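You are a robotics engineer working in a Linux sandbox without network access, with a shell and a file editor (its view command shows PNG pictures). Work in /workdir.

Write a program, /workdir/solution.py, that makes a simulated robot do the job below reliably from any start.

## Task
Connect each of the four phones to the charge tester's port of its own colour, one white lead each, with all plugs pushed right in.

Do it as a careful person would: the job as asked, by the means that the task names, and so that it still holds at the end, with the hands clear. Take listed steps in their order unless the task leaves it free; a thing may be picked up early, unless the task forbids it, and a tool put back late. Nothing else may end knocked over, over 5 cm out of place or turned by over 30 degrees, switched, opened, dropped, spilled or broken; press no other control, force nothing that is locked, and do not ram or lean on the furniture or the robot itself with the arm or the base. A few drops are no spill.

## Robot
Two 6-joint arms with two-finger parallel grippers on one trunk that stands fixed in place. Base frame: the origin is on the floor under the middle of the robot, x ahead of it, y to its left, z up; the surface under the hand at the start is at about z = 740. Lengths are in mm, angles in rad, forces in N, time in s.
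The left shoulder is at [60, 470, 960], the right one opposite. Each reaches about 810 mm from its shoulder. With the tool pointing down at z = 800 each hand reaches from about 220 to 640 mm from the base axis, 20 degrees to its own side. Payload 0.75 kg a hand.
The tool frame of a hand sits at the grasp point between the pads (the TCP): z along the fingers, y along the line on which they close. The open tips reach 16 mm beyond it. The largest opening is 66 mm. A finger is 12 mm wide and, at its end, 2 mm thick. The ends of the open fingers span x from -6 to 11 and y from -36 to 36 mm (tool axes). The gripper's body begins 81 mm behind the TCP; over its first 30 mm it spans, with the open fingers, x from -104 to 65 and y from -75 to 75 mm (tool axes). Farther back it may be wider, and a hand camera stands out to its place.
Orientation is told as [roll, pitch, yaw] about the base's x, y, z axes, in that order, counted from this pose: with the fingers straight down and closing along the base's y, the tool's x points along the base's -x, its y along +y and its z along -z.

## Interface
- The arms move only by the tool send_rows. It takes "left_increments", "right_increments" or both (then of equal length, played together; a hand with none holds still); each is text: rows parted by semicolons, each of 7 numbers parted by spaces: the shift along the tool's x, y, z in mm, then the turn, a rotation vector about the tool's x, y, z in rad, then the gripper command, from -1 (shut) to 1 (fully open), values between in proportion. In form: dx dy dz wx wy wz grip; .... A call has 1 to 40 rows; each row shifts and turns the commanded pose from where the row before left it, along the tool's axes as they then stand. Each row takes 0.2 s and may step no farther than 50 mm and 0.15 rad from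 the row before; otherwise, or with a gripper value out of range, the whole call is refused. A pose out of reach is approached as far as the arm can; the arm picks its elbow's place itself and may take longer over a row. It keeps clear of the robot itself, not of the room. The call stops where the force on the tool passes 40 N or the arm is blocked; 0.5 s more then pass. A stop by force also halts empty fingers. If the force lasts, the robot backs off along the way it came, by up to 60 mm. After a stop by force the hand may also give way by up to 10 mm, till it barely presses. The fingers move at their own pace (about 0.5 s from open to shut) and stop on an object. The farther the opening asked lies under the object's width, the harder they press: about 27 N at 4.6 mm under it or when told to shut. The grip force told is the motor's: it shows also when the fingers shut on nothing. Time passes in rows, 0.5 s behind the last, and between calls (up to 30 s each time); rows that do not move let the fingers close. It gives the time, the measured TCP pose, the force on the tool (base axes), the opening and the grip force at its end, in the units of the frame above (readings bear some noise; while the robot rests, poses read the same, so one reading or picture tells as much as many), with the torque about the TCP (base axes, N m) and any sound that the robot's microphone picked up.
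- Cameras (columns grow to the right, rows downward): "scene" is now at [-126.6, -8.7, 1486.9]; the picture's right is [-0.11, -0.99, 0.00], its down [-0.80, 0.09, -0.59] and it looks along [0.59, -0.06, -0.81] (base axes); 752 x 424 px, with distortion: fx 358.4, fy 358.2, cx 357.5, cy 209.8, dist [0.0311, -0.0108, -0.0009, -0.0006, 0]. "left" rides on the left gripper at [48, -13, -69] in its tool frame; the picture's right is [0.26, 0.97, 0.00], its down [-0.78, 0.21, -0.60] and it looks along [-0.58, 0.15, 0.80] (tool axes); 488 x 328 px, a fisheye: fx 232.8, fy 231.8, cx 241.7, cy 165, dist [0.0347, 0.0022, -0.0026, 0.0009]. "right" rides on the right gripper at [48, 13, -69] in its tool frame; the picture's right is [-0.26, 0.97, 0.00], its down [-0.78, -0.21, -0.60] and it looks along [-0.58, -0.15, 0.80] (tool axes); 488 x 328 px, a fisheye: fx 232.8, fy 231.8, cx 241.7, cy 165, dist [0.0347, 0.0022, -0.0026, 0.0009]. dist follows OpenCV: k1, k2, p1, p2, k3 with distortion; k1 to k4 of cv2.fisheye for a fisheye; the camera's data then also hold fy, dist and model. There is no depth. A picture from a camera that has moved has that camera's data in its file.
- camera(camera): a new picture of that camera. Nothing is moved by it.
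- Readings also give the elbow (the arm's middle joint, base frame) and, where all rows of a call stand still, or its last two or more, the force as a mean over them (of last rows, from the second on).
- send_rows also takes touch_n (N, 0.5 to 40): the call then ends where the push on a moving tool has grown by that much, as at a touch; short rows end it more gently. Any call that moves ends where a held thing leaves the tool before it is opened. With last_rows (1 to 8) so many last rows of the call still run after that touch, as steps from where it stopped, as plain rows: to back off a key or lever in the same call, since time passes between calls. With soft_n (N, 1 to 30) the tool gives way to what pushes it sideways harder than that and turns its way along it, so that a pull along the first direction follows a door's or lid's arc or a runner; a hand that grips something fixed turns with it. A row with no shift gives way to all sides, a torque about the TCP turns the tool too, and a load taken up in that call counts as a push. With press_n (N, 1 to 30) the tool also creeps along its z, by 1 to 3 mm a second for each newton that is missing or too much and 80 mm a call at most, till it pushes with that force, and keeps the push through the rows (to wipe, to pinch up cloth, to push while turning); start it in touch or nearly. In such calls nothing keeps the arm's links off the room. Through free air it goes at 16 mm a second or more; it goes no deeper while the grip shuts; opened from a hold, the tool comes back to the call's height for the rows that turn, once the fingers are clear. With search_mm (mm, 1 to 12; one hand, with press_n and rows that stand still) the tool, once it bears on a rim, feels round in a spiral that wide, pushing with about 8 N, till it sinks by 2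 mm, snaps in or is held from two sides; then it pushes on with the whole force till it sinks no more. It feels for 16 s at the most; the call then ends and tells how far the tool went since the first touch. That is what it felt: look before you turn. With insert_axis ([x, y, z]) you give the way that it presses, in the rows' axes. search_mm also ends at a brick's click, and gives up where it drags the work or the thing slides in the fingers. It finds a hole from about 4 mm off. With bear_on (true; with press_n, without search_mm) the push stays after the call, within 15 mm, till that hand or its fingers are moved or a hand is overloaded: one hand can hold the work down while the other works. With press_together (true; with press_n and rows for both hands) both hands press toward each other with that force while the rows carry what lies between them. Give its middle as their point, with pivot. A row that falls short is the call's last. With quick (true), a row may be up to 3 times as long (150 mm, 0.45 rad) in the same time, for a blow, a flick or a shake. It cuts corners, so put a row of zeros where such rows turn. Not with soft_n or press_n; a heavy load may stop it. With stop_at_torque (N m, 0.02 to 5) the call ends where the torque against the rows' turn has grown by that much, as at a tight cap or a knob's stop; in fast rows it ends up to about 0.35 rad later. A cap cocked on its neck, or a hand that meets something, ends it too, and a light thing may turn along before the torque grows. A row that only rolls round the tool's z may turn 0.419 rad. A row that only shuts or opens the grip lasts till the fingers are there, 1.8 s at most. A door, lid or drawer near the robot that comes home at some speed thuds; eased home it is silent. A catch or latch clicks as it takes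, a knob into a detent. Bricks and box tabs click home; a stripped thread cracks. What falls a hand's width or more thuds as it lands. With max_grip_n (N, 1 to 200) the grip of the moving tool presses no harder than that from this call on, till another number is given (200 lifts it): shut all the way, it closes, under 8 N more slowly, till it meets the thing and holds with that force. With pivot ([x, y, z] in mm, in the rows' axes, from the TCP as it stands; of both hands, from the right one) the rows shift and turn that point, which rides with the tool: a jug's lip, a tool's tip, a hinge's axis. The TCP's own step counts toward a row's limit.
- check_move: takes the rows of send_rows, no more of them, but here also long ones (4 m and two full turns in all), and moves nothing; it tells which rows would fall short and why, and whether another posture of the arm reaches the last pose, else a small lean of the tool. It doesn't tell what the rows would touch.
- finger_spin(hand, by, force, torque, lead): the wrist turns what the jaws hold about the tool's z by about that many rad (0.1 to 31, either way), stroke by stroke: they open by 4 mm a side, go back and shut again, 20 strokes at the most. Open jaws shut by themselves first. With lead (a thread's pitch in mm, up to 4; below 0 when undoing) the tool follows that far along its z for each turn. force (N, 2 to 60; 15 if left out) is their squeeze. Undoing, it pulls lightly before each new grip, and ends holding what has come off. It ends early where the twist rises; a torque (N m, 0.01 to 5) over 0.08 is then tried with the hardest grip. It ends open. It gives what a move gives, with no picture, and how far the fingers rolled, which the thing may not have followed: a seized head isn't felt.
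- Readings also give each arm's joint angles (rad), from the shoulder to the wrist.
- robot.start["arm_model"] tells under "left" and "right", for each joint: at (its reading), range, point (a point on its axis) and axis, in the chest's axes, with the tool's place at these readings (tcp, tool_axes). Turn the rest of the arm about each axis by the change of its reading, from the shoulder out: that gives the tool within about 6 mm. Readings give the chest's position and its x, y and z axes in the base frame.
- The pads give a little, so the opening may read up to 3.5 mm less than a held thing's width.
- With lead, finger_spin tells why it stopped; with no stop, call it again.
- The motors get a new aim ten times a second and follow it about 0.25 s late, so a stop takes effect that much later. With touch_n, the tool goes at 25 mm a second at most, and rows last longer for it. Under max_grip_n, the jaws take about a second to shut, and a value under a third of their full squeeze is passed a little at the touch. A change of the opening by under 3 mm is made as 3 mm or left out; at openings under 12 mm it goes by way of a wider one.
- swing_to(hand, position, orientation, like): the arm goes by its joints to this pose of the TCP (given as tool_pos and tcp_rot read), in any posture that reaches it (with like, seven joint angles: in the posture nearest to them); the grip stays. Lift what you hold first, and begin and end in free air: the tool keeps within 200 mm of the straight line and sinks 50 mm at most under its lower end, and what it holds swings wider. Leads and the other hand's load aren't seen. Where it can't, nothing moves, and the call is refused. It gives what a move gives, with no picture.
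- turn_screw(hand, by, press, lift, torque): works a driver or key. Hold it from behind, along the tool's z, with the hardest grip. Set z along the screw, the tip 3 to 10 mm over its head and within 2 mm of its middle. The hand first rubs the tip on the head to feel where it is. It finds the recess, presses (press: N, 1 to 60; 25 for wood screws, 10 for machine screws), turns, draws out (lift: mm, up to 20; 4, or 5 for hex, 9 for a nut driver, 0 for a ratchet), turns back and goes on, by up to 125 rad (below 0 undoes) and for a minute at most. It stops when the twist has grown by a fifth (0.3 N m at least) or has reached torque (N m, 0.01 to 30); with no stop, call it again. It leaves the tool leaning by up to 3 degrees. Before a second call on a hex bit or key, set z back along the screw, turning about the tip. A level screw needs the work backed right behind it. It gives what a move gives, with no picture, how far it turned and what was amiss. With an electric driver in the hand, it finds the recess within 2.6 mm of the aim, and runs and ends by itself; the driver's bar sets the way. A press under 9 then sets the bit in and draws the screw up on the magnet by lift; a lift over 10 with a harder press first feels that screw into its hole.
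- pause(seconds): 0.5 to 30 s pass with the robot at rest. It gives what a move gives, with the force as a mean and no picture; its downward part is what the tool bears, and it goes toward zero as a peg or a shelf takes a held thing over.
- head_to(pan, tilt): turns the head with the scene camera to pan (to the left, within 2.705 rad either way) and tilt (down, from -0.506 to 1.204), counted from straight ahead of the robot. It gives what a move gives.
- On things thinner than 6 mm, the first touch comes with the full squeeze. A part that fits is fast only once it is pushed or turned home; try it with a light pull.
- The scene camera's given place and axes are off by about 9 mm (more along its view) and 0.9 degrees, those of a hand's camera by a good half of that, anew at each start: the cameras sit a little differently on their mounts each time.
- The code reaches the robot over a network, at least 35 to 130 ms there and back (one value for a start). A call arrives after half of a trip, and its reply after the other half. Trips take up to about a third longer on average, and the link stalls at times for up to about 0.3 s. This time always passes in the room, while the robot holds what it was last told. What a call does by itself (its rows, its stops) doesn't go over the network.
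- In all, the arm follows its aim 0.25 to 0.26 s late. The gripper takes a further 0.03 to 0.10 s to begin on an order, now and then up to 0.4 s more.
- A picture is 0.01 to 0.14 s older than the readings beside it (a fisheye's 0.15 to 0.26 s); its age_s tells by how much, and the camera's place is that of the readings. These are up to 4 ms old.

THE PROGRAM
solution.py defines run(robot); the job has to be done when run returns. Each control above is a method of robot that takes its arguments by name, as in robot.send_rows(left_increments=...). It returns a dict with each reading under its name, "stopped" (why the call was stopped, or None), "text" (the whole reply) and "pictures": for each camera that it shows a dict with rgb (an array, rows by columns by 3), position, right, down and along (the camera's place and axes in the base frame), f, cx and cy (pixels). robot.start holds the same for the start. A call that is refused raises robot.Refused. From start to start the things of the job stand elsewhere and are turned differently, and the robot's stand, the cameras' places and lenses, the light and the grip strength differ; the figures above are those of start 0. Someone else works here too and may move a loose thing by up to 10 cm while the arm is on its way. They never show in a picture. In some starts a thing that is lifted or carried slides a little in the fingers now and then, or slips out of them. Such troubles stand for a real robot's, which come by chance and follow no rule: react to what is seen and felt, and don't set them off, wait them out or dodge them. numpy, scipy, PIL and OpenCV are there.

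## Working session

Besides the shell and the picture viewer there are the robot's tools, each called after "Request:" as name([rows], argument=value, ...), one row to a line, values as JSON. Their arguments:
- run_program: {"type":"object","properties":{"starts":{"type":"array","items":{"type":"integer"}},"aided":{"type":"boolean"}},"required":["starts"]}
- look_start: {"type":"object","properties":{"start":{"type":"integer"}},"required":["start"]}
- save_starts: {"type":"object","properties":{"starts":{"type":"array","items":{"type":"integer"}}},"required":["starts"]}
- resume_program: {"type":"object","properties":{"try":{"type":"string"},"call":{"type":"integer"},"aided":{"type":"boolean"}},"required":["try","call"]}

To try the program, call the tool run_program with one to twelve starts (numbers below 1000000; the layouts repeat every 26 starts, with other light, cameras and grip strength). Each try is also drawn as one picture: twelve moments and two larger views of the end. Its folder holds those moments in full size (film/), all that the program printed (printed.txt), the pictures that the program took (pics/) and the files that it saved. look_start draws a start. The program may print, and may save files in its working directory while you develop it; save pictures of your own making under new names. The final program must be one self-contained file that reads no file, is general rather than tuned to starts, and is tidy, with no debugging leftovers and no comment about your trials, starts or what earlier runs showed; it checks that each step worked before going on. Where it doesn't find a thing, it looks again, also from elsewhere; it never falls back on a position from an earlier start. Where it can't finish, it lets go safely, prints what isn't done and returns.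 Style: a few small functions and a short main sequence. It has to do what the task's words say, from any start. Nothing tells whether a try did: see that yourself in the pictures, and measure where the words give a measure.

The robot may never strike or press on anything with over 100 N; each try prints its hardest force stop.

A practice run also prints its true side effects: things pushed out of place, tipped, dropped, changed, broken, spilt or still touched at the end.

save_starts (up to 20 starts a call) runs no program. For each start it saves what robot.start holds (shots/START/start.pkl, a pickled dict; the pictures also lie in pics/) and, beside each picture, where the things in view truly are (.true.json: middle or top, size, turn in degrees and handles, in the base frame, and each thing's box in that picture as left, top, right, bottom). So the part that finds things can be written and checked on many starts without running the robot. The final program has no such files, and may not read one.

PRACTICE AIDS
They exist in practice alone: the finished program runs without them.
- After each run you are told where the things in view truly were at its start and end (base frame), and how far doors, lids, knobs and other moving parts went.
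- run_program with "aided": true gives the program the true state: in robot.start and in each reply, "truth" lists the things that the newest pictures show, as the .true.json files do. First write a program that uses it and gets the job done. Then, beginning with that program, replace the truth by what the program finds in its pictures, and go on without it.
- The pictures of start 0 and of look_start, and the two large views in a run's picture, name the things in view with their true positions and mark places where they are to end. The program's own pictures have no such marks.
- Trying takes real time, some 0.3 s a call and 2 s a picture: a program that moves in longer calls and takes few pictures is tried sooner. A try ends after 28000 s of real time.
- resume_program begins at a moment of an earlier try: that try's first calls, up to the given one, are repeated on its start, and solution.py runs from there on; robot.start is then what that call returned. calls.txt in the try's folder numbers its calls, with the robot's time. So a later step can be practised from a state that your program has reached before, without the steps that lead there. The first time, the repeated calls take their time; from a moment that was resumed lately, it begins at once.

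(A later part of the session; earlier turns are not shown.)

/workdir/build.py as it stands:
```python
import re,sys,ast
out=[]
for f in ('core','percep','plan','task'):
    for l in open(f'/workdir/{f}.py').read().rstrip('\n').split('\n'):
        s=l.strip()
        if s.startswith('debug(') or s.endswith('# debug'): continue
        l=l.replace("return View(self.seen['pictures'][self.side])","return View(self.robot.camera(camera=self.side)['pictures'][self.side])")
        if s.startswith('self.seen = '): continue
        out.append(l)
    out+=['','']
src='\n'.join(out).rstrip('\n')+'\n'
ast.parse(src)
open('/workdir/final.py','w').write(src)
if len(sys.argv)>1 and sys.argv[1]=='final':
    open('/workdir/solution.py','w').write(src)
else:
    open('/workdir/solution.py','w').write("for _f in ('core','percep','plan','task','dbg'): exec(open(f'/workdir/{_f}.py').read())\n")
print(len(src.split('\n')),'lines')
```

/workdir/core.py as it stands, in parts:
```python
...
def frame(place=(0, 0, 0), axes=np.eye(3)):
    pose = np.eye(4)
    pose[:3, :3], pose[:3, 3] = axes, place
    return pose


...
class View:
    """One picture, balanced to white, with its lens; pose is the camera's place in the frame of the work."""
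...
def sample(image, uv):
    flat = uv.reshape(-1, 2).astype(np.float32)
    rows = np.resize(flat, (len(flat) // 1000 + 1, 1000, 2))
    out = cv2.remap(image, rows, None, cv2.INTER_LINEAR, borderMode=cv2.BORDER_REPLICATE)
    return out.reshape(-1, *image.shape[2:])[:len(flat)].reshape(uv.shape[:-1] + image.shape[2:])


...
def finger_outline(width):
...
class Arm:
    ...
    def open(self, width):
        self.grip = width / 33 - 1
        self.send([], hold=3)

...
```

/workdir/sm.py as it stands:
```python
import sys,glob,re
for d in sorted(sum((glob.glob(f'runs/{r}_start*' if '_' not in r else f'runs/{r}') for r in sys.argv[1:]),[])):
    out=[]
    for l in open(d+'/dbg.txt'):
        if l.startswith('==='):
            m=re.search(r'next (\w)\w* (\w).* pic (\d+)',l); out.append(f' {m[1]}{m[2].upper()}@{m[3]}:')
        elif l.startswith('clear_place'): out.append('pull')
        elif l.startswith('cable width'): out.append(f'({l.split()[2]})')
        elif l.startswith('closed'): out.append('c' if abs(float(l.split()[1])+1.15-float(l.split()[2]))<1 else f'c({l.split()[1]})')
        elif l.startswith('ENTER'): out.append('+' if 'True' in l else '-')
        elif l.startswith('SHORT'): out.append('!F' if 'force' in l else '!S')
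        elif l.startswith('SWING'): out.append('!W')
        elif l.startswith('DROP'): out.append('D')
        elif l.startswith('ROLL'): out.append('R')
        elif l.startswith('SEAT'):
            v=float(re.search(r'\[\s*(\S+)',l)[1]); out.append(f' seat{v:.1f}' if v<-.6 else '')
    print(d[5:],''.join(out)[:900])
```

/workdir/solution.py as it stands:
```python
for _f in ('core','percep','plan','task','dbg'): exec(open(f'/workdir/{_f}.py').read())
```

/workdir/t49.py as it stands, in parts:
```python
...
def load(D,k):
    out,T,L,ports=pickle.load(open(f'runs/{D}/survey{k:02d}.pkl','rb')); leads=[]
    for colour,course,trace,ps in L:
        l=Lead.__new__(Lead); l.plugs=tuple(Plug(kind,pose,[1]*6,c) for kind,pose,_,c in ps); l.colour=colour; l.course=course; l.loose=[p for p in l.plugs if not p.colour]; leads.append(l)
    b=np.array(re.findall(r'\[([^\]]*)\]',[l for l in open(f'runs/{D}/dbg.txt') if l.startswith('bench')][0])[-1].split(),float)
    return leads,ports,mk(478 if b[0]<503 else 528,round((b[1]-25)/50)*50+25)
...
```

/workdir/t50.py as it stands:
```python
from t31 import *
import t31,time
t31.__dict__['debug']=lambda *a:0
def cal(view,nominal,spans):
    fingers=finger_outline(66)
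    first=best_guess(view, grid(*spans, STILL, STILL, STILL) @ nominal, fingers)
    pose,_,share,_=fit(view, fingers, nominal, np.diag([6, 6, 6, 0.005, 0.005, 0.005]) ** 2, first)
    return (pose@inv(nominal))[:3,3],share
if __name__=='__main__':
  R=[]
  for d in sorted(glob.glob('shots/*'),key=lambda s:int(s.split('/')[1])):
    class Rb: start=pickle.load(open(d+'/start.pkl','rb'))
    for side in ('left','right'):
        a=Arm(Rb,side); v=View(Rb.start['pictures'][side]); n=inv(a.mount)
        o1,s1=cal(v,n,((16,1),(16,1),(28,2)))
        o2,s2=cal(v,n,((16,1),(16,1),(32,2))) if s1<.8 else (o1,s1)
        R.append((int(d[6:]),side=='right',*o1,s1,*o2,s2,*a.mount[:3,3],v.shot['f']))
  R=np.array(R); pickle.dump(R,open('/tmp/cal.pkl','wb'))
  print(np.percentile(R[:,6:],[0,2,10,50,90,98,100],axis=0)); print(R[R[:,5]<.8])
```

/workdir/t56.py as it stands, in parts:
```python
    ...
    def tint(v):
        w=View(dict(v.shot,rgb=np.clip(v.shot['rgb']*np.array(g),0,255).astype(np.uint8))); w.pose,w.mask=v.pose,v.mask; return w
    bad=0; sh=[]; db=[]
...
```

```bash
cd /workdir && sed -e 's/^for g in .*/for g in eval(sys.argv[1]):/' -e "s/np.clip(v.shot\['rgb'\]\*np.array(g),0,255)/np.clip(cv2.GaussianBlur(v.shot['rgb'].astype(float),(0,0),g[0])+np.random.randn(328,488,3)*g[1],0,255)/" t56.py > t57.py; (python t57.py "((.8,1),(1.3,2))" > /tmp/a.txt & python t57.py "((.1,5),(.1,9))"; wait; cat /tmp/a.txt); cat > t58.py <<'E'
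from t50 import *
R=[]
for d in sorted(glob.glob('shots/*'),key=lambda s:int(s.split('/')[1])):
    class Rb: start=pickle.load(open(d+'/start.pkl','rb'))
    for side in ('left','right'):
        a=Arm(Rb,side); v=View(Rb.start['pictures'][side]); n=inv(a.mount); fi=finger_outline(66)
        o=pickle.load(open('/tmp/cal.pkl','rb')); o=o[(o[:,0]==int(d[6:]))&(o[:,1]==(side=='right'))][0,6:9]
        pose=fit(v,fi,frame(o)@n,np.diag([1,1,1,.005,.005,.005])**2)[0]
        e,uv,nn=lay(v,pose,fi); st=np.arange(-5,5.1,.25); p=sample(v.rgb,uv[:,None]+st[:,None]*nn[:,None]).mean((0,2))
        p=(p-p[-1])/(p[0]-p[-1]); R.append((int(d[6:]),side=='right',(st[np.argmax(p<.16)]-st[np.argmax(p<.84)])/2))
R=np.array(R); print(np.percentile(R[:,2],[0,10,50,90,98,100])); print(R[R[:,2].argsort()[-6:]])
E
python t58.py
```

```text
(0.1, 5) bad 0 doubt 6.6 plug share [0.43 0.5  0.73] bench [0.51 0.57 0.71] shift [ 0.03 -0.01 -0.03 -0.01 -0.02 -0.02] [0.2  0.11 0.2  0.19 0.14 0.11]
(0.1, 9) bad 0 doubt 9.4 plug share [0.44 0.49 0.65] bench [0.5  0.57 0.69] shift [ 0.06 -0.02 -0.02 -0.01 -0.02 -0.01] [0.23 0.12 0.22 0.19 0.16 0.12]
(0.8, 1) bad 0 doubt 7.3 plug share [0.38 0.45 0.77] bench [0.45 0.58 0.69] shift [ 0.09 -0.03 -0.1  -0.06 -0.02  0.  ] [0.17 0.12 0.21 0.27 0.15 0.16]
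(1.3, 2) bad 0 doubt 14.3 plug share [0.34 0.39 0.72] bench [0.38 0.52 0.65] shift [ 0.17 -0.02 -0.13 -0.1  -0.01  0.02] [0.19 0.14 0.23 0.3  0.17 0.18]
[0.5  0.62 0.75 1.12 1.25 1.25]
[[2014.      1.      1.25]
 [2012.      0.      1.25]
 [  22.      1.      1.25]
 [2040.      1.      1.25]
 [2047.      1.      1.25]
 [2039.      1.      1.25]]
```

```bash
cd /workdir && python build.py
```

```text
1084 lines
```

Request:
run_program(starts=[2036,2048,2034,2014,2047,2012,1013,1002,1020,1008], aided=true)

```text
start 2036: the program ran to its end; ended at 585 s after 465 calls; force stops 0; side effects: none; picture: runs/030_start2036/film.png
truly, at the start (base frame, mm): charging lead middle [265.0, 20.0, 742.0]; small plug middle [323.0, 114.0, 744.0], turned -59.0 degrees; large plug middle [377.0, 30.0, 745.0], turned -59.0 degrees; charging lead middle [364.0, 37.0, 742.0]; small plug middle [472.0, 61.0, 744.0], turned -104.0 degrees; large plug middle [449.0, -36.0, 744.0], turned -104.0 degrees; charging lead middle [356.0, -132.0, 742.0]; small plug middle [438.0, -207.0, 744.0], turned -106.0 degrees; large plug middle [467.0, -112.0, 744.0], turned -106.0 degrees; charging lead middle [367.0, -327.0, 742.0]; small plug middle [472.0, -360.0, 744.0], turned -81.0 degrees; large plug middle [458.0, -262.0, 744.0], turned -81.0 degrees; coin motor middle [376.0, -467.0, 753.0], turned -90.0 degrees; yellow phone middle [596.0, -228.0, 769.0], turned -90.0 degrees; blue phone middle [596.0, -320.0, 769.0], turned -90.0 degrees; grilled earpiece middle [376.0, -509.0, 753.0], turned -90.0 degrees
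truly, at the end (base frame, mm): charging lead middle [423.0, 81.0, 755.0]; small plug middle [515.0, 170.0, 769.0], turned -90.0 degrees; large plug middle [516.0, -6.0, 772.0], turned -90.0 degrees; charging lead middle [423.0, -8.0, 754.0]; small plug middle [515.0, 79.0, 769.0], turned -90.0 degrees; large plug middle [516.0, -98.0, 772.0], turned -90.0 degrees; charging lead middle [423.0, -142.0, 755.0]; small plug middle [515.0, -229.0, 769.0], turned -90.0 degrees; large plug middle [516.0, -52.0, 772.0], turned -90.0 degrees; charging lead middle [423.0, -232.0, 755.0]; small plug middle [515.0, -320.0, 769.0], turned -90.0 degrees; large plug middle [516.0, -144.0, 772.0], turned -90.0 degrees; coin motor middle [376.0, -467.0, 753.0], turned -90.0 degrees; grilled earpiece middle [376.0, -509.0, 753.0], turned -90.0 degrees; phone main board middle [458.0, -485.0, 753.0], turned -90.0 degrees; headphone module middle [376.0, -551.0, 753.0], turned -90.0 degrees
All four phones are connected.

start 2048: the program ran to its end; ended at 662 s after 519 calls; force stops 0; side effects: none; picture: runs/030_start2048/film.png
truly, at the start (base frame, mm): charging lead middle [301.0, 143.0, 742.0]; small plug middle [385.0, 216.0, 744.0], turned -77.0 degrees; large plug middle [410.0, 119.0, 744.0], turned -77.0 degrees; charging lead middle [361.0, 139.0, 743.0]; small plug middle [471.0, 166.0, 744.0], turned -104.0 degrees; large plug middle [445.0, 68.0, 744.0], turned -99.0 degrees; charging lead middle [379.0, -41.0, 743.0]; small plug middle [479.0, -70.0, 744.0], turned -85.0 degrees; large plug middle [472.0, 29.0, 744.0], turned -85.0 degrees; charging lead middle [279.0, -121.0, 742.0]; small plug middle [373.0, -180.0, 744.0], turned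 -96.0 degrees; large plug middle [384.0, -81.0, 744.0], turned -96.0 degrees; coin motor middle [376.0, -367.0, 753.0], turned -90.0 degrees; yellow phone middle [596.0, -128.0, 769.0], turned -90.0 degrees
truly, at the end (base frame, mm): charging lead middle [423.0, 181.0, 755.0]; small plug middle [515.0, 270.0, 769.0], turned -90.0 degrees; large plug middle [516.0, 94.0, 772.0], turned -90.0 degrees; charging lead middle [423.0, 90.0, 756.0]; small plug middle [515.0, 178.0, 769.0], turned -90.0 degrees; large plug middle [516.0, 2.0, 772.0], turned -90.0 degrees; charging lead middle [425.0, -49.0, 754.0]; small plug middle [515.0, -128.0, 769.0], turned -90.0 degrees; large plug middle [516.0, 48.0, 772.0], turned -90.0 degrees; charging lead middle [423.0, -132.0, 756.0]; small plug middle [515.0, -220.0, 769.0], turned -90.0 degrees; large plug middle [516.0, -44.0, 772.0], turned -90.0 degrees; coin motor middle [376.0, -367.0, 753.0], turned -90.0 degrees; grilled earpiece middle [376.0, -409.0, 753.0], turned -90.0 degrees; headphone module middle [376.0, -451.0, 753.0], turned -90.0 degrees; phone main board middle [458.0, -385.0, 753.0], turned -90.0 degrees
All four phones are connected.

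start 2034: the program ran to its end; ended at 536 s after 455 calls; force stops 0; side effects: none; picture: runs/030_start2034/film.png
truly, at the start (base frame, mm): charging lead middle [359.0, 120.0, 742.0]; small plug middle [463.0, 159.0, 744.0], turned -96.0 degrees; large plug middle [453.0, 60.0, 744.0], turned -96.0 degrees; charging lead middle [335.0, -74.0, 743.0]; small plug middle [425.0, -9.0, 744.0], turned -81.0 degrees; large plug middle [442.0, -107.0, 744.0], turned -80.0 degrees; charging lead middle [334.0, -116.0, 742.0]; small plug middle [441.0, -149.0, 744.0], turned -80.0 degrees; large plug middle [424.0, -51.0, 744.0], turned -80.0 degrees; charging lead middle [325.0, -307.0, 742.0]; small plug middle [427.0, -351.0, 744.0], turned -87.0 degrees; large plug middle [422.0, -251.0, 744.0], turned -87.0 degrees; green phone middle [596.0, 128.0, 769.0], turned -90.0 degrees; yellow phone middle [596.0, -178.0, 769.0], turned -90.0 degrees; red phone middle [596.0, 220.0, 769.0], turned -90.0 degrees; coin motor middle [376.0, -417.0, 753.0], turned -90.0 degrees
truly, at the end (base frame, mm): charging lead middle [423.0, 132.0, 755.0]; small plug middle [515.0, 220.0, 769.0], turned -90.0 degrees; large plug middle [516.0, 44.0, 772.0], turned -90.0 degrees; charging lead middle [423.0, 40.0, 755.0]; small plug middle [515.0, 128.0, 769.0], turned -90.0 degrees; large plug middle [516.0, -48.0, 772.0], turned -90.0 degrees; charging lead middle [423.0, -91.0, 755.0]; small plug middle [515.0, -178.0, 769.0], turned -90.0 degrees; large plug middle [516.0, -2.0, 772.0], turned -90.0 degrees; charging lead middle [423.0, -183.0, 755.0]; small plug middle [515.0, -270.0, 769.0], turned -90.0 degrees; large plug middle [516.0, -94.0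, 772.0], turned -90.0 degrees; coin motor middle [376.0, -417.0, 753.0], turned -90.0 degrees; grilled earpiece middle [376.0, -459.0, 753.0], turned -90.0 degrees; phone main board middle [458.0, -435.0, 753.0], turned -90.0 degrees; headphone module middle [376.0, -501.0, 753.0], turned -90.0 degrees
All four phones are connected.

start 2014: the program ran to its end; ended at 627 s after 527 calls; force stops 0; side effects: none; picture: runs/030_start2014/film.png
truly, at the start (base frame, mm): charging lead middle [367.0, 235.0, 742.0]; small plug middle [475.0, 260.0, 744.0], turned -104.0 degrees; large plug middle [453.0, 162.0, 744.0], turned -104.0 degrees; charging lead middle [348.0, -42.0, 742.0]; small plug middle [456.0, -14.0, 744.0], turned -102.0 degrees; large plug middle [436.0, -112.0, 744.0], turned -102.0 degrees; charging lead middle [318.0, -118.0, 743.0]; small plug middle [424.0, -150.0, 744.0], turned -80.0 degrees; large plug middle [408.0, -51.0, 744.0], turned -80.0 degrees; charging lead middle [263.0, -283.0, 741.0]; small plug middle [374.0, -284.0, 744.0], turned -64.0 degrees; large plug middle [331.0, -194.0, 744.0], turned -64.0 degrees; green phone middle [596.0, 128.0, 769.0], turned -90.0 degrees; red phone middle [596.0, 220.0, 769.0], turned -90.0 degrees; yellow phone middle [596.0, -178.0, 769.0], turned -90.0 degrees; blue phone middle [596.0, -270.0, 769.0], turned -90.0 degrees
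truly, at the end (base frame, mm): charging lead middle [423.0, 133.0, 755.0]; small plug middle [515.0, 220.0, 769.0], turned -90.0 degrees; large plug middle [516.0, 44.0, 772.0], turned -90.0 degrees; charging lead middle [423.0, 38.0, 755.0]; small plug middle [515.0, 128.0, 769.0], turned -90.0 degrees; large plug middle [516.0, -48.0, 772.0], turned -90.0 degrees; charging lead middle [423.0, -89.0, 755.0]; small plug middle [515.0, -178.0, 769.0], turned -90.0 degrees; large plug middle [516.0, -2.0, 771.0], turned -90.0 degrees; charging lead middle [423.0, -183.0, 755.0]; small plug middle [515.0, -270.0, 769.0], turned -90.0 degrees; large plug middle [516.0, -94.0, 772.0], turned -90.0 degrees; coin motor middle [376.0, -417.0, 753.0], turned -90.0 degrees; grilled earpiece middle [376.0, -459.0, 753.0], turned -90.0 degrees; phone main board middle [458.0, -435.0, 753.0], turned -90.0 degrees; headphone module middle [376.0, -501.0, 753.0], turned -90.0 degrees
All four phones are connected.

start 2047: the program ran to its end; ended at 622 s after 527 calls; force stops 0; side effects: none; picture: runs/030_start2047/film.png
truly, at the start (base frame, mm): charging lead middle [346.0, 245.0, 742.0]; small plug middle [439.0, 305.0, 744.0], turned -84.0 degrees; large plug middle [451.0, 206.0, 744.0], turned -84.0 degrees; charging lead middle [295.0, 25.0, 742.0]; small plug middle [405.0, 35.0, 744.0], turned -111.0 degrees; large plug middle [370.0, -58.0, 744.0], turned -111.0 degrees; charging lead middle [373.0, -98.0, 743.0]; small plug middle [477.0, -131.0, 744.0], turned -80.0 degrees; large plug middle [460.0, -32.0, 744.0], turned -80.0 degrees; charging lead middle [347.0, -283.0, 742.0]; small plug middle [457.0, -299.0, 744.0],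 turned -72.0 degrees; large plug middle [427.0, -204.0, 744.0], turned -72.0 degrees; yellow phone middle [596.0, -128.0, 769.0], turned -90.0 degrees; coin motor middle [376.0, -367.0, 753.0], turned -90.0 degrees; blue phone middle [596.0, -220.0, 769.0], turned -90.0 degrees; phone main board middle [458.0, -385.0, 753.0], turned -90.0 degrees
truly, at the end (base frame, mm): charging lead middle [423.0, 182.0, 755.0]; small plug middle [515.0, 270.0, 769.0], turned -90.0 degrees; large plug middle [516.0, 94.0, 772.0], turned -90.0 degrees; charging lead middle [423.0, 89.0, 755.0]; small plug middle [515.0, 179.0, 769.0], turned -90.0 degrees; large plug middle [516.0, 2.0, 772.0], turned -90.0 degrees; charging lead middle [425.0, -38.0, 755.0]; small plug middle [515.0, -128.0, 769.0], turned -90.0 degrees; large plug middle [516.0, 48.0, 772.0], turned -90.0 degrees; charging lead middle [423.0, -133.0, 755.0]; small plug middle [515.0, -220.0, 769.0], turned -90.0 degrees; large plug middle [516.0, -44.0, 772.0], turned -90.0 degrees; coin motor middle [376.0, -367.0, 753.0], turned -90.0 degrees; grilled earpiece middle [376.0, -409.0, 753.0], turned -90.0 degrees; phone main board middle [458.0, -385.0, 753.0], turned -90.0 degrees; headphone module middle [376.0, -451.0, 753.0], turned -90.0 degrees
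All four phones are connected.

start 2012: the program ran to its end; ended at 525 s after 438 calls; force stops 0; side effects: none; picture: runs/030_start2012/film.png
truly, at the start (base frame, mm): charging lead middle [350.0, 93.0, 742.0]; small plug middle [437.0, 161.0, 744.0], turned -78.0 degrees; large plug middle [458.0, 63.0, 744.0], turned -79.0 degrees; charging lead middle [312.0, 68.0, 743.0]; small plug middle [412.0, 115.0, 744.0], turned -94.0 degrees; large plug middle [410.0, 12.0, 744.0], turned -89.0 degrees; charging lead middle [298.0, -64.0, 742.0]; small plug middle [374.0, -146.0, 744.0], turned -119.0 degrees; large plug middle [404.0, -65.0, 744.0], turned -117.0 degrees; charging lead middle [341.0, -346.0, 742.0]; small plug middle [457.0, -345.0, 744.0], turned -58.0 degrees; large plug middle [405.0, -260.0, 744.0], turned -58.0 degrees; green phone middle [596.0, 128.0, 769.0], turned -90.0 degrees; red phone middle [596.0, 220.0, 769.0], turned -90.0 degrees; yellow phone middle [596.0, -178.0, 769.0], turned -90.0 degrees; blue phone middle [596.0, -270.0, 769.0], turned -90.0 degrees
truly, at the end (base frame, mm): charging lead middle [423.0, 130.0, 754.0]; small plug middle [515.0, 221.0, 768.0], turned -90.0 degrees; large plug middle [516.0, 44.0, 772.0], turned -90.0 degrees; charging lead middle [423.0, 40.0, 755.0]; small plug middle [515.0, 128.0, 769.0], turned -90.0 degrees; large plug middle [516.0, -48.0, 772.0], turned -90.0 degrees; charging lead middle [423.0, -91.0, 755.0]; small plug middle [515.0, -178.0, 769.0], turned -90.0 degrees; large plug middle [516.0, -2.0, 772.0], turned -90.0 degrees; charging lead middle [423.0, -176.0, 755.0]; small plug middle [515.0, -270.0, 769.0], turned -90.0 degrees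; large plug middle [516.0, -94.0, 772.0], turned -90.0 degrees; coin motor middle [376.0, -417.0, 753.0], turned -90.0 degrees; grilled earpiece middle [376.0, -459.0, 753.0], turned -90.0 degrees; phone main board middle [458.0, -435.0, 753.0], turned -90.0 degrees; headphone module middle [376.0, -501.0, 753.0], turned -90.0 degrees
All four phones are connected.

start 1013: the program ran to its end; ended at 841 s after 729 calls; force stops 0; side effects: none; picture: runs/030_start1013/film.png
truly, at the start (base frame, mm): charging lead middle [270.0, 179.0, 742.0]; small plug middle [363.0, 240.0, 744.0], turned -83.0 degrees; large plug middle [375.0, 141.0, 745.0], turned -85.0 degrees; charging lead middle [355.0, 113.0, 742.0]; small plug middle [466.0, 112.0, 744.0], turned -117.0 degrees; large plug middle [422.0, 23.0, 744.0], turned -117.0 degrees; charging lead middle [314.0, -100.0, 743.0]; small plug middle [402.0, -168.0, 744.0], turned -101.0 degrees; large plug middle [422.0, -71.0, 744.0], turned -101.0 degrees; charging lead middle [293.0, -127.0, 742.0]; small plug middle [371.0, -207.0, 744.0], turned -108.0 degrees; large plug middle [404.0, -112.0, 744.0], turned -108.0 degrees; green phone middle [596.0, 128.0, 769.0], turned -90.0 degrees; red phone middle [596.0, 220.0, 769.0], turned -90.0 degrees; yellow phone middle [596.0, -178.0, 769.0], turned -90.0 degrees; blue phone middle [596.0, -270.0, 769.0], turned -90.0 degrees
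truly, at the end (base frame, mm): charging lead middle [423.0, 132.0, 755.0]; small plug middle [515.0, 220.0, 769.0], turned -90.0 degrees; large plug middle [516.0, 44.0, 771.0], turned -90.0 degrees; charging lead middle [423.0, 41.0, 754.0]; small plug middle [515.0, 128.0, 769.0], turned -90.0 degrees; large plug middle [516.0, -48.0, 772.0], turned -90.0 degrees; charging lead middle [423.0, -91.0, 755.0]; small plug middle [515.0, -178.0, 769.0], turned -90.0 degrees; large plug middle [516.0, -2.0, 772.0], turned -90.0 degrees; charging lead middle [423.0, -182.0, 755.0]; small plug middle [515.0, -270.0, 769.0], turned -90.0 degrees; large plug middle [516.0, -94.0, 772.0], turned -90.0 degrees; coin motor middle [376.0, -417.0, 753.0], turned -90.0 degrees; grilled earpiece middle [376.0, -459.0, 753.0], turned -90.0 degrees; phone main board middle [458.0, -435.0, 753.0], turned -90.0 degrees; headphone module middle [376.0, -501.0, 753.0], turned -90.0 degrees
All four phones are connected.

start 1002: the program ran to its end; ended at 878 s after 757 calls; force stops 0; side effects: none; picture: runs/030_start1002/film.png
truly, at the start (base frame, mm): charging lead middle [357.0, 117.0, 742.0]; small plug middle [461.0, 156.0, 744.0], turned -96.0 degrees; large plug middle [452.0, 56.0, 744.0], turned -96.0 degrees; charging lead middle [369.0, -90.0, 743.0]; small plug middle [449.0, -13.0, 744.0], turned -75.0 degrees; large plug middle [479.0, -108.0, 744.0], turned -72.0 degrees; charging lead middle [366.0, -84.0, 744.0]; small plug middle [450.0, -154.0, 744.0], turned -101.0 degrees; large plug middle [475.0, -56.0, 744.0], turned -102.0 degrees; charging lead middle [341.0, -254.0, 742.0]; small plug middle [415.0, -336.0, 744.0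], turned -112.0 degrees; large plug middle [453.0, -244.0, 744.0], turned -112.0 degrees; green phone middle [596.0, 128.0, 769.0], turned -90.0 degrees; red phone middle [596.0, 220.0, 769.0], turned -90.0 degrees; coin motor middle [376.0, -417.0, 753.0], turned -90.0 degrees; yellow phone middle [596.0, -178.0, 769.0], turned -90.0 degrees
truly, at the end (base frame, mm): charging lead middle [423.0, 131.0, 755.0]; small plug middle [515.0, 220.0, 769.0], turned -90.0 degrees; large plug middle [516.0, 44.0, 772.0], turned -90.0 degrees; charging lead middle [423.0, 39.0, 755.0]; small plug middle [515.0, 127.0, 769.0], turned -90.0 degrees; large plug middle [516.0, -48.0, 772.0], turned -90.0 degrees; charging lead middle [423.0, -92.0, 755.0]; small plug middle [515.0, -178.0, 769.0], turned -90.0 degrees; large plug middle [516.0, -2.0, 772.0], turned -90.0 degrees; charging lead middle [423.0, -182.0, 755.0]; small plug middle [515.0, -270.0, 769.0], turned -90.0 degrees; large plug middle [516.0, -94.0, 772.0], turned -90.0 degrees; coin motor middle [376.0, -417.0, 753.0], turned -90.0 degrees; grilled earpiece middle [376.0, -459.0, 753.0], turned -90.0 degrees; phone main board middle [458.0, -435.0, 753.0], turned -90.0 degrees; headphone module middle [376.0, -501.0, 753.0], turned -90.0 degrees
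All four phones are connected.

start 1020: the program ran to its end; ended at 939 s after 797 calls; force stops 0; side effects: none; picture: runs/030_start1020/film.png
truly, at the start (base frame, mm): charging lead middle [359.0, 120.0, 742.0]; small plug middle [463.0, 159.0, 744.0], turned -96.0 degrees; large plug middle [453.0, 60.0, 744.0], turned -96.0 degrees; charging lead middle [335.0, -74.0, 743.0]; small plug middle [425.0, -9.0, 744.0], turned -81.0 degrees; large plug middle [442.0, -107.0, 744.0], turned -80.0 degrees; charging lead middle [334.0, -116.0, 742.0]; small plug middle [441.0, -149.0, 744.0], turned -80.0 degrees; large plug middle [424.0, -51.0, 744.0], turned -80.0 degrees; charging lead middle [325.0, -307.0, 742.0]; small plug middle [427.0, -351.0, 744.0], turned -87.0 degrees; large plug middle [422.0, -251.0, 744.0], turned -87.0 degrees; yellow phone middle [596.0, -178.0, 769.0], turned -90.0 degrees; coin motor middle [376.0, -417.0, 753.0], turned -90.0 degrees; blue phone middle [596.0, -270.0, 769.0], turned -90.0 degrees; green phone middle [596.0, 128.0, 769.0], turned -90.0 degrees
truly, at the end (base frame, mm): charging lead middle [423.0, 132.0, 755.0]; small plug middle [515.0, 220.0, 769.0], turned -90.0 degrees; large plug middle [516.0, 44.0, 772.0], turned -90.0 degrees; charging lead middle [424.0, 34.0, 755.0]; small plug middle [515.0, 128.0, 769.0], turned -90.0 degrees; large plug middle [516.0, -48.0, 772.0], turned -90.0 degrees; charging lead middle [423.0, -92.0, 755.0]; small plug middle [515.0, -179.0, 769.0], turned -90.0 degrees; large plug middle [516.0, -2.0, 772.0], turned -90.0 degrees; charging lead middle [423.0, -182.0, 755.0]; small plug middle [515.0, -270.0, 769.0], turned -90.0 degrees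; large plug middle [516.0, -94.0, 772.0], turned -90.0 degrees; coin motor middle [376.0, -417.0, 753.0], turned -90.0 degrees; grilled earpiece middle [376.0, -459.0, 753.0], turned -90.0 degrees; phone main board middle [458.0, -435.0, 753.0], turned -90.0 degrees; headphone module middle [376.0, -501.0, 753.0], turned -90.0 degrees
All four phones are connected.

start 1008: the program ran to its end; ended at 989 s after 836 calls; force stops 0; side effects: none; picture: runs/030_start1008/film.png
truly, at the start (base frame, mm): charging lead middle [301.0, 143.0, 742.0]; small plug middle [385.0, 216.0, 744.0], turned -77.0 degrees; large plug middle [410.0, 119.0, 744.0], turned -77.0 degrees; charging lead middle [361.0, 139.0, 743.0]; small plug middle [471.0, 166.0, 744.0], turned -104.0 degrees; large plug middle [445.0, 68.0, 744.0], turned -99.0 degrees; charging lead middle [379.0, -41.0, 743.0]; small plug middle [479.0, -70.0, 744.0], turned -85.0 degrees; large plug middle [472.0, 29.0, 744.0], turned -85.0 degrees; charging lead middle [279.0, -121.0, 742.0]; small plug middle [373.0, -180.0, 744.0], turned -96.0 degrees; large plug middle [384.0, -81.0, 744.0], turned -96.0 degrees; yellow phone middle [596.0, -128.0, 769.0], turned -90.0 degrees; blue phone middle [596.0, -220.0, 769.0], turned -90.0 degrees; coin motor middle [376.0, -367.0, 753.0], turned -90.0 degrees; phone main board middle [458.0, -385.0, 753.0], turned -90.0 degrees
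truly, at the end (base frame, mm): charging lead middle [423.0, 181.0, 755.0]; small plug middle [515.0, 270.0, 769.0], turned -90.0 degrees; large plug middle [516.0, 94.0, 772.0], turned -90.0 degrees; charging lead middle [424.0, 86.0, 755.0]; small plug middle [515.0, 178.0, 769.0], turned -90.0 degrees; large plug middle [516.0, 2.0, 772.0], turned -90.0 degrees; charging lead middle [425.0, -48.0, 754.0]; small plug middle [515.0, -128.0, 769.0], turned -90.0 degrees; large plug middle [516.0, 48.0, 772.0], turned -90.0 degrees; charging lead middle [423.0, -132.0, 756.0]; small plug middle [515.0, -220.0, 769.0], turned -90.0 degrees; large plug middle [516.0, -44.0, 772.0], turned -90.0 degrees; coin motor middle [376.0, -367.0, 753.0], turned -90.0 degrees; grilled earpiece middle [376.0, -409.0, 753.0], turned -90.0 degrees; headphone module middle [376.0, -451.0, 753.0], turned -90.0 degrees; phone main board middle [458.0, -385.0, 753.0], turned -90.0 degrees
All four phones are connected.
```

```bash
cd /workdir && python sm.py 030 2>&1 | cut -c1-220 | head -80
```

```text
030_start1002  gL@1:pull(2.6) rL@3:cD rL@6:c+ rS@11:cD rS@14:c+ gL@19:cD gL@22:c+ gS@27:c(0.0) gS@29:cD gS@32:pull(2.6) gS@34:cD gS@37:c+ bS@42:cD bS@45:c+ bL@50:c+ yS@55:c!S yS@58:c+ yL@63:c+
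030_start1008  rL@1:cD yL@4:pull(2.0) yL@6:pull(2.1) yL@8:pull(2.2) rS@10:cD rL@13:c+ rS@18:c+ yS@23:pull(2.0) yS@25:cD yS@28:cD yL@31:pull(2.4) yS@33:cD yS@36:cD yL@39:pull(2.5) yL@41:c+ yS@46:c+ bL@51:c+ bS@56:c+ gS@61
030_start1013  gS@1:c+ gL@6:pull(2.2) gL@8:cD gL@11:pull(1.6) gL@13:cD gL@16:cD gL@19:pull(2.5) gL@21:c(0.0) gL@23:c+ yS@28:pull(2.5) yS@30:c+ yL@35:c+ rS@40:cD bL@43:c+ bS@48:c+ rS@53:c+ rL@58:c+
030_start1020  gL@1:pull(2.3) rL@3:c+ rS@8:cD rS@11:c+ gL@16:cD gL@19:cD bL@22:pull(2.3) bL@24:c+ bS@29:cD bS@32:c-D bS@37:pull(2.3) bS@39:c+ gL@44:c+ gS@49:c+ yS@54:c+ yL@59:cD yL@62:pull(0.8) yL@64:c+
030_start2012  gS@1:c+ gL@6:c+ yS@11:c+ yL@16:c+ bS@21:c+ bL@26:c+ rL@31:c+ rS@36:c+
030_start2014  rS@1:c+ rL@6:c+ yS@11:pull(2.2) yS@13:c+ yL@18:c-+ gL@25:c+ gS@30:c+ bS@35:c- bS@41:c+ bL@46:c+
030_start2034  rL@1:c+ rS@6:c+ gL@11:pull(2.0) gL@13:c+ gS@18:c+ yS@23:c+ yL@28:c+ bS@33:c+ bL@38:c+
030_start2036  bS@1:c+ bL@6:c+ rS@11:c+ rL@16:c+ gS@21:pull(2.5) gS@23:c+ gL@28:c+ yS@33:c+ yL@38:c+
030_start2047  rS@1:c+ rL@6:c+ gL@11:pull(2.1) gL@13:c+ gS@18:c+ yS@23:pull(1.7) bS@25:c+ bL@30:c+ yL@35:pull(2.1) yL@37:c+ yS@42:c+
030_start2048  yL@1:pull(2.6) yL@3:pull(1.7) rL@5:c+ rS@10:c+ yL@15:pull(2.3) yS@17:c+ yL@22:c+ gS@27:c+ gL@32:c+ bL@37:c+ bS@42:c+
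```

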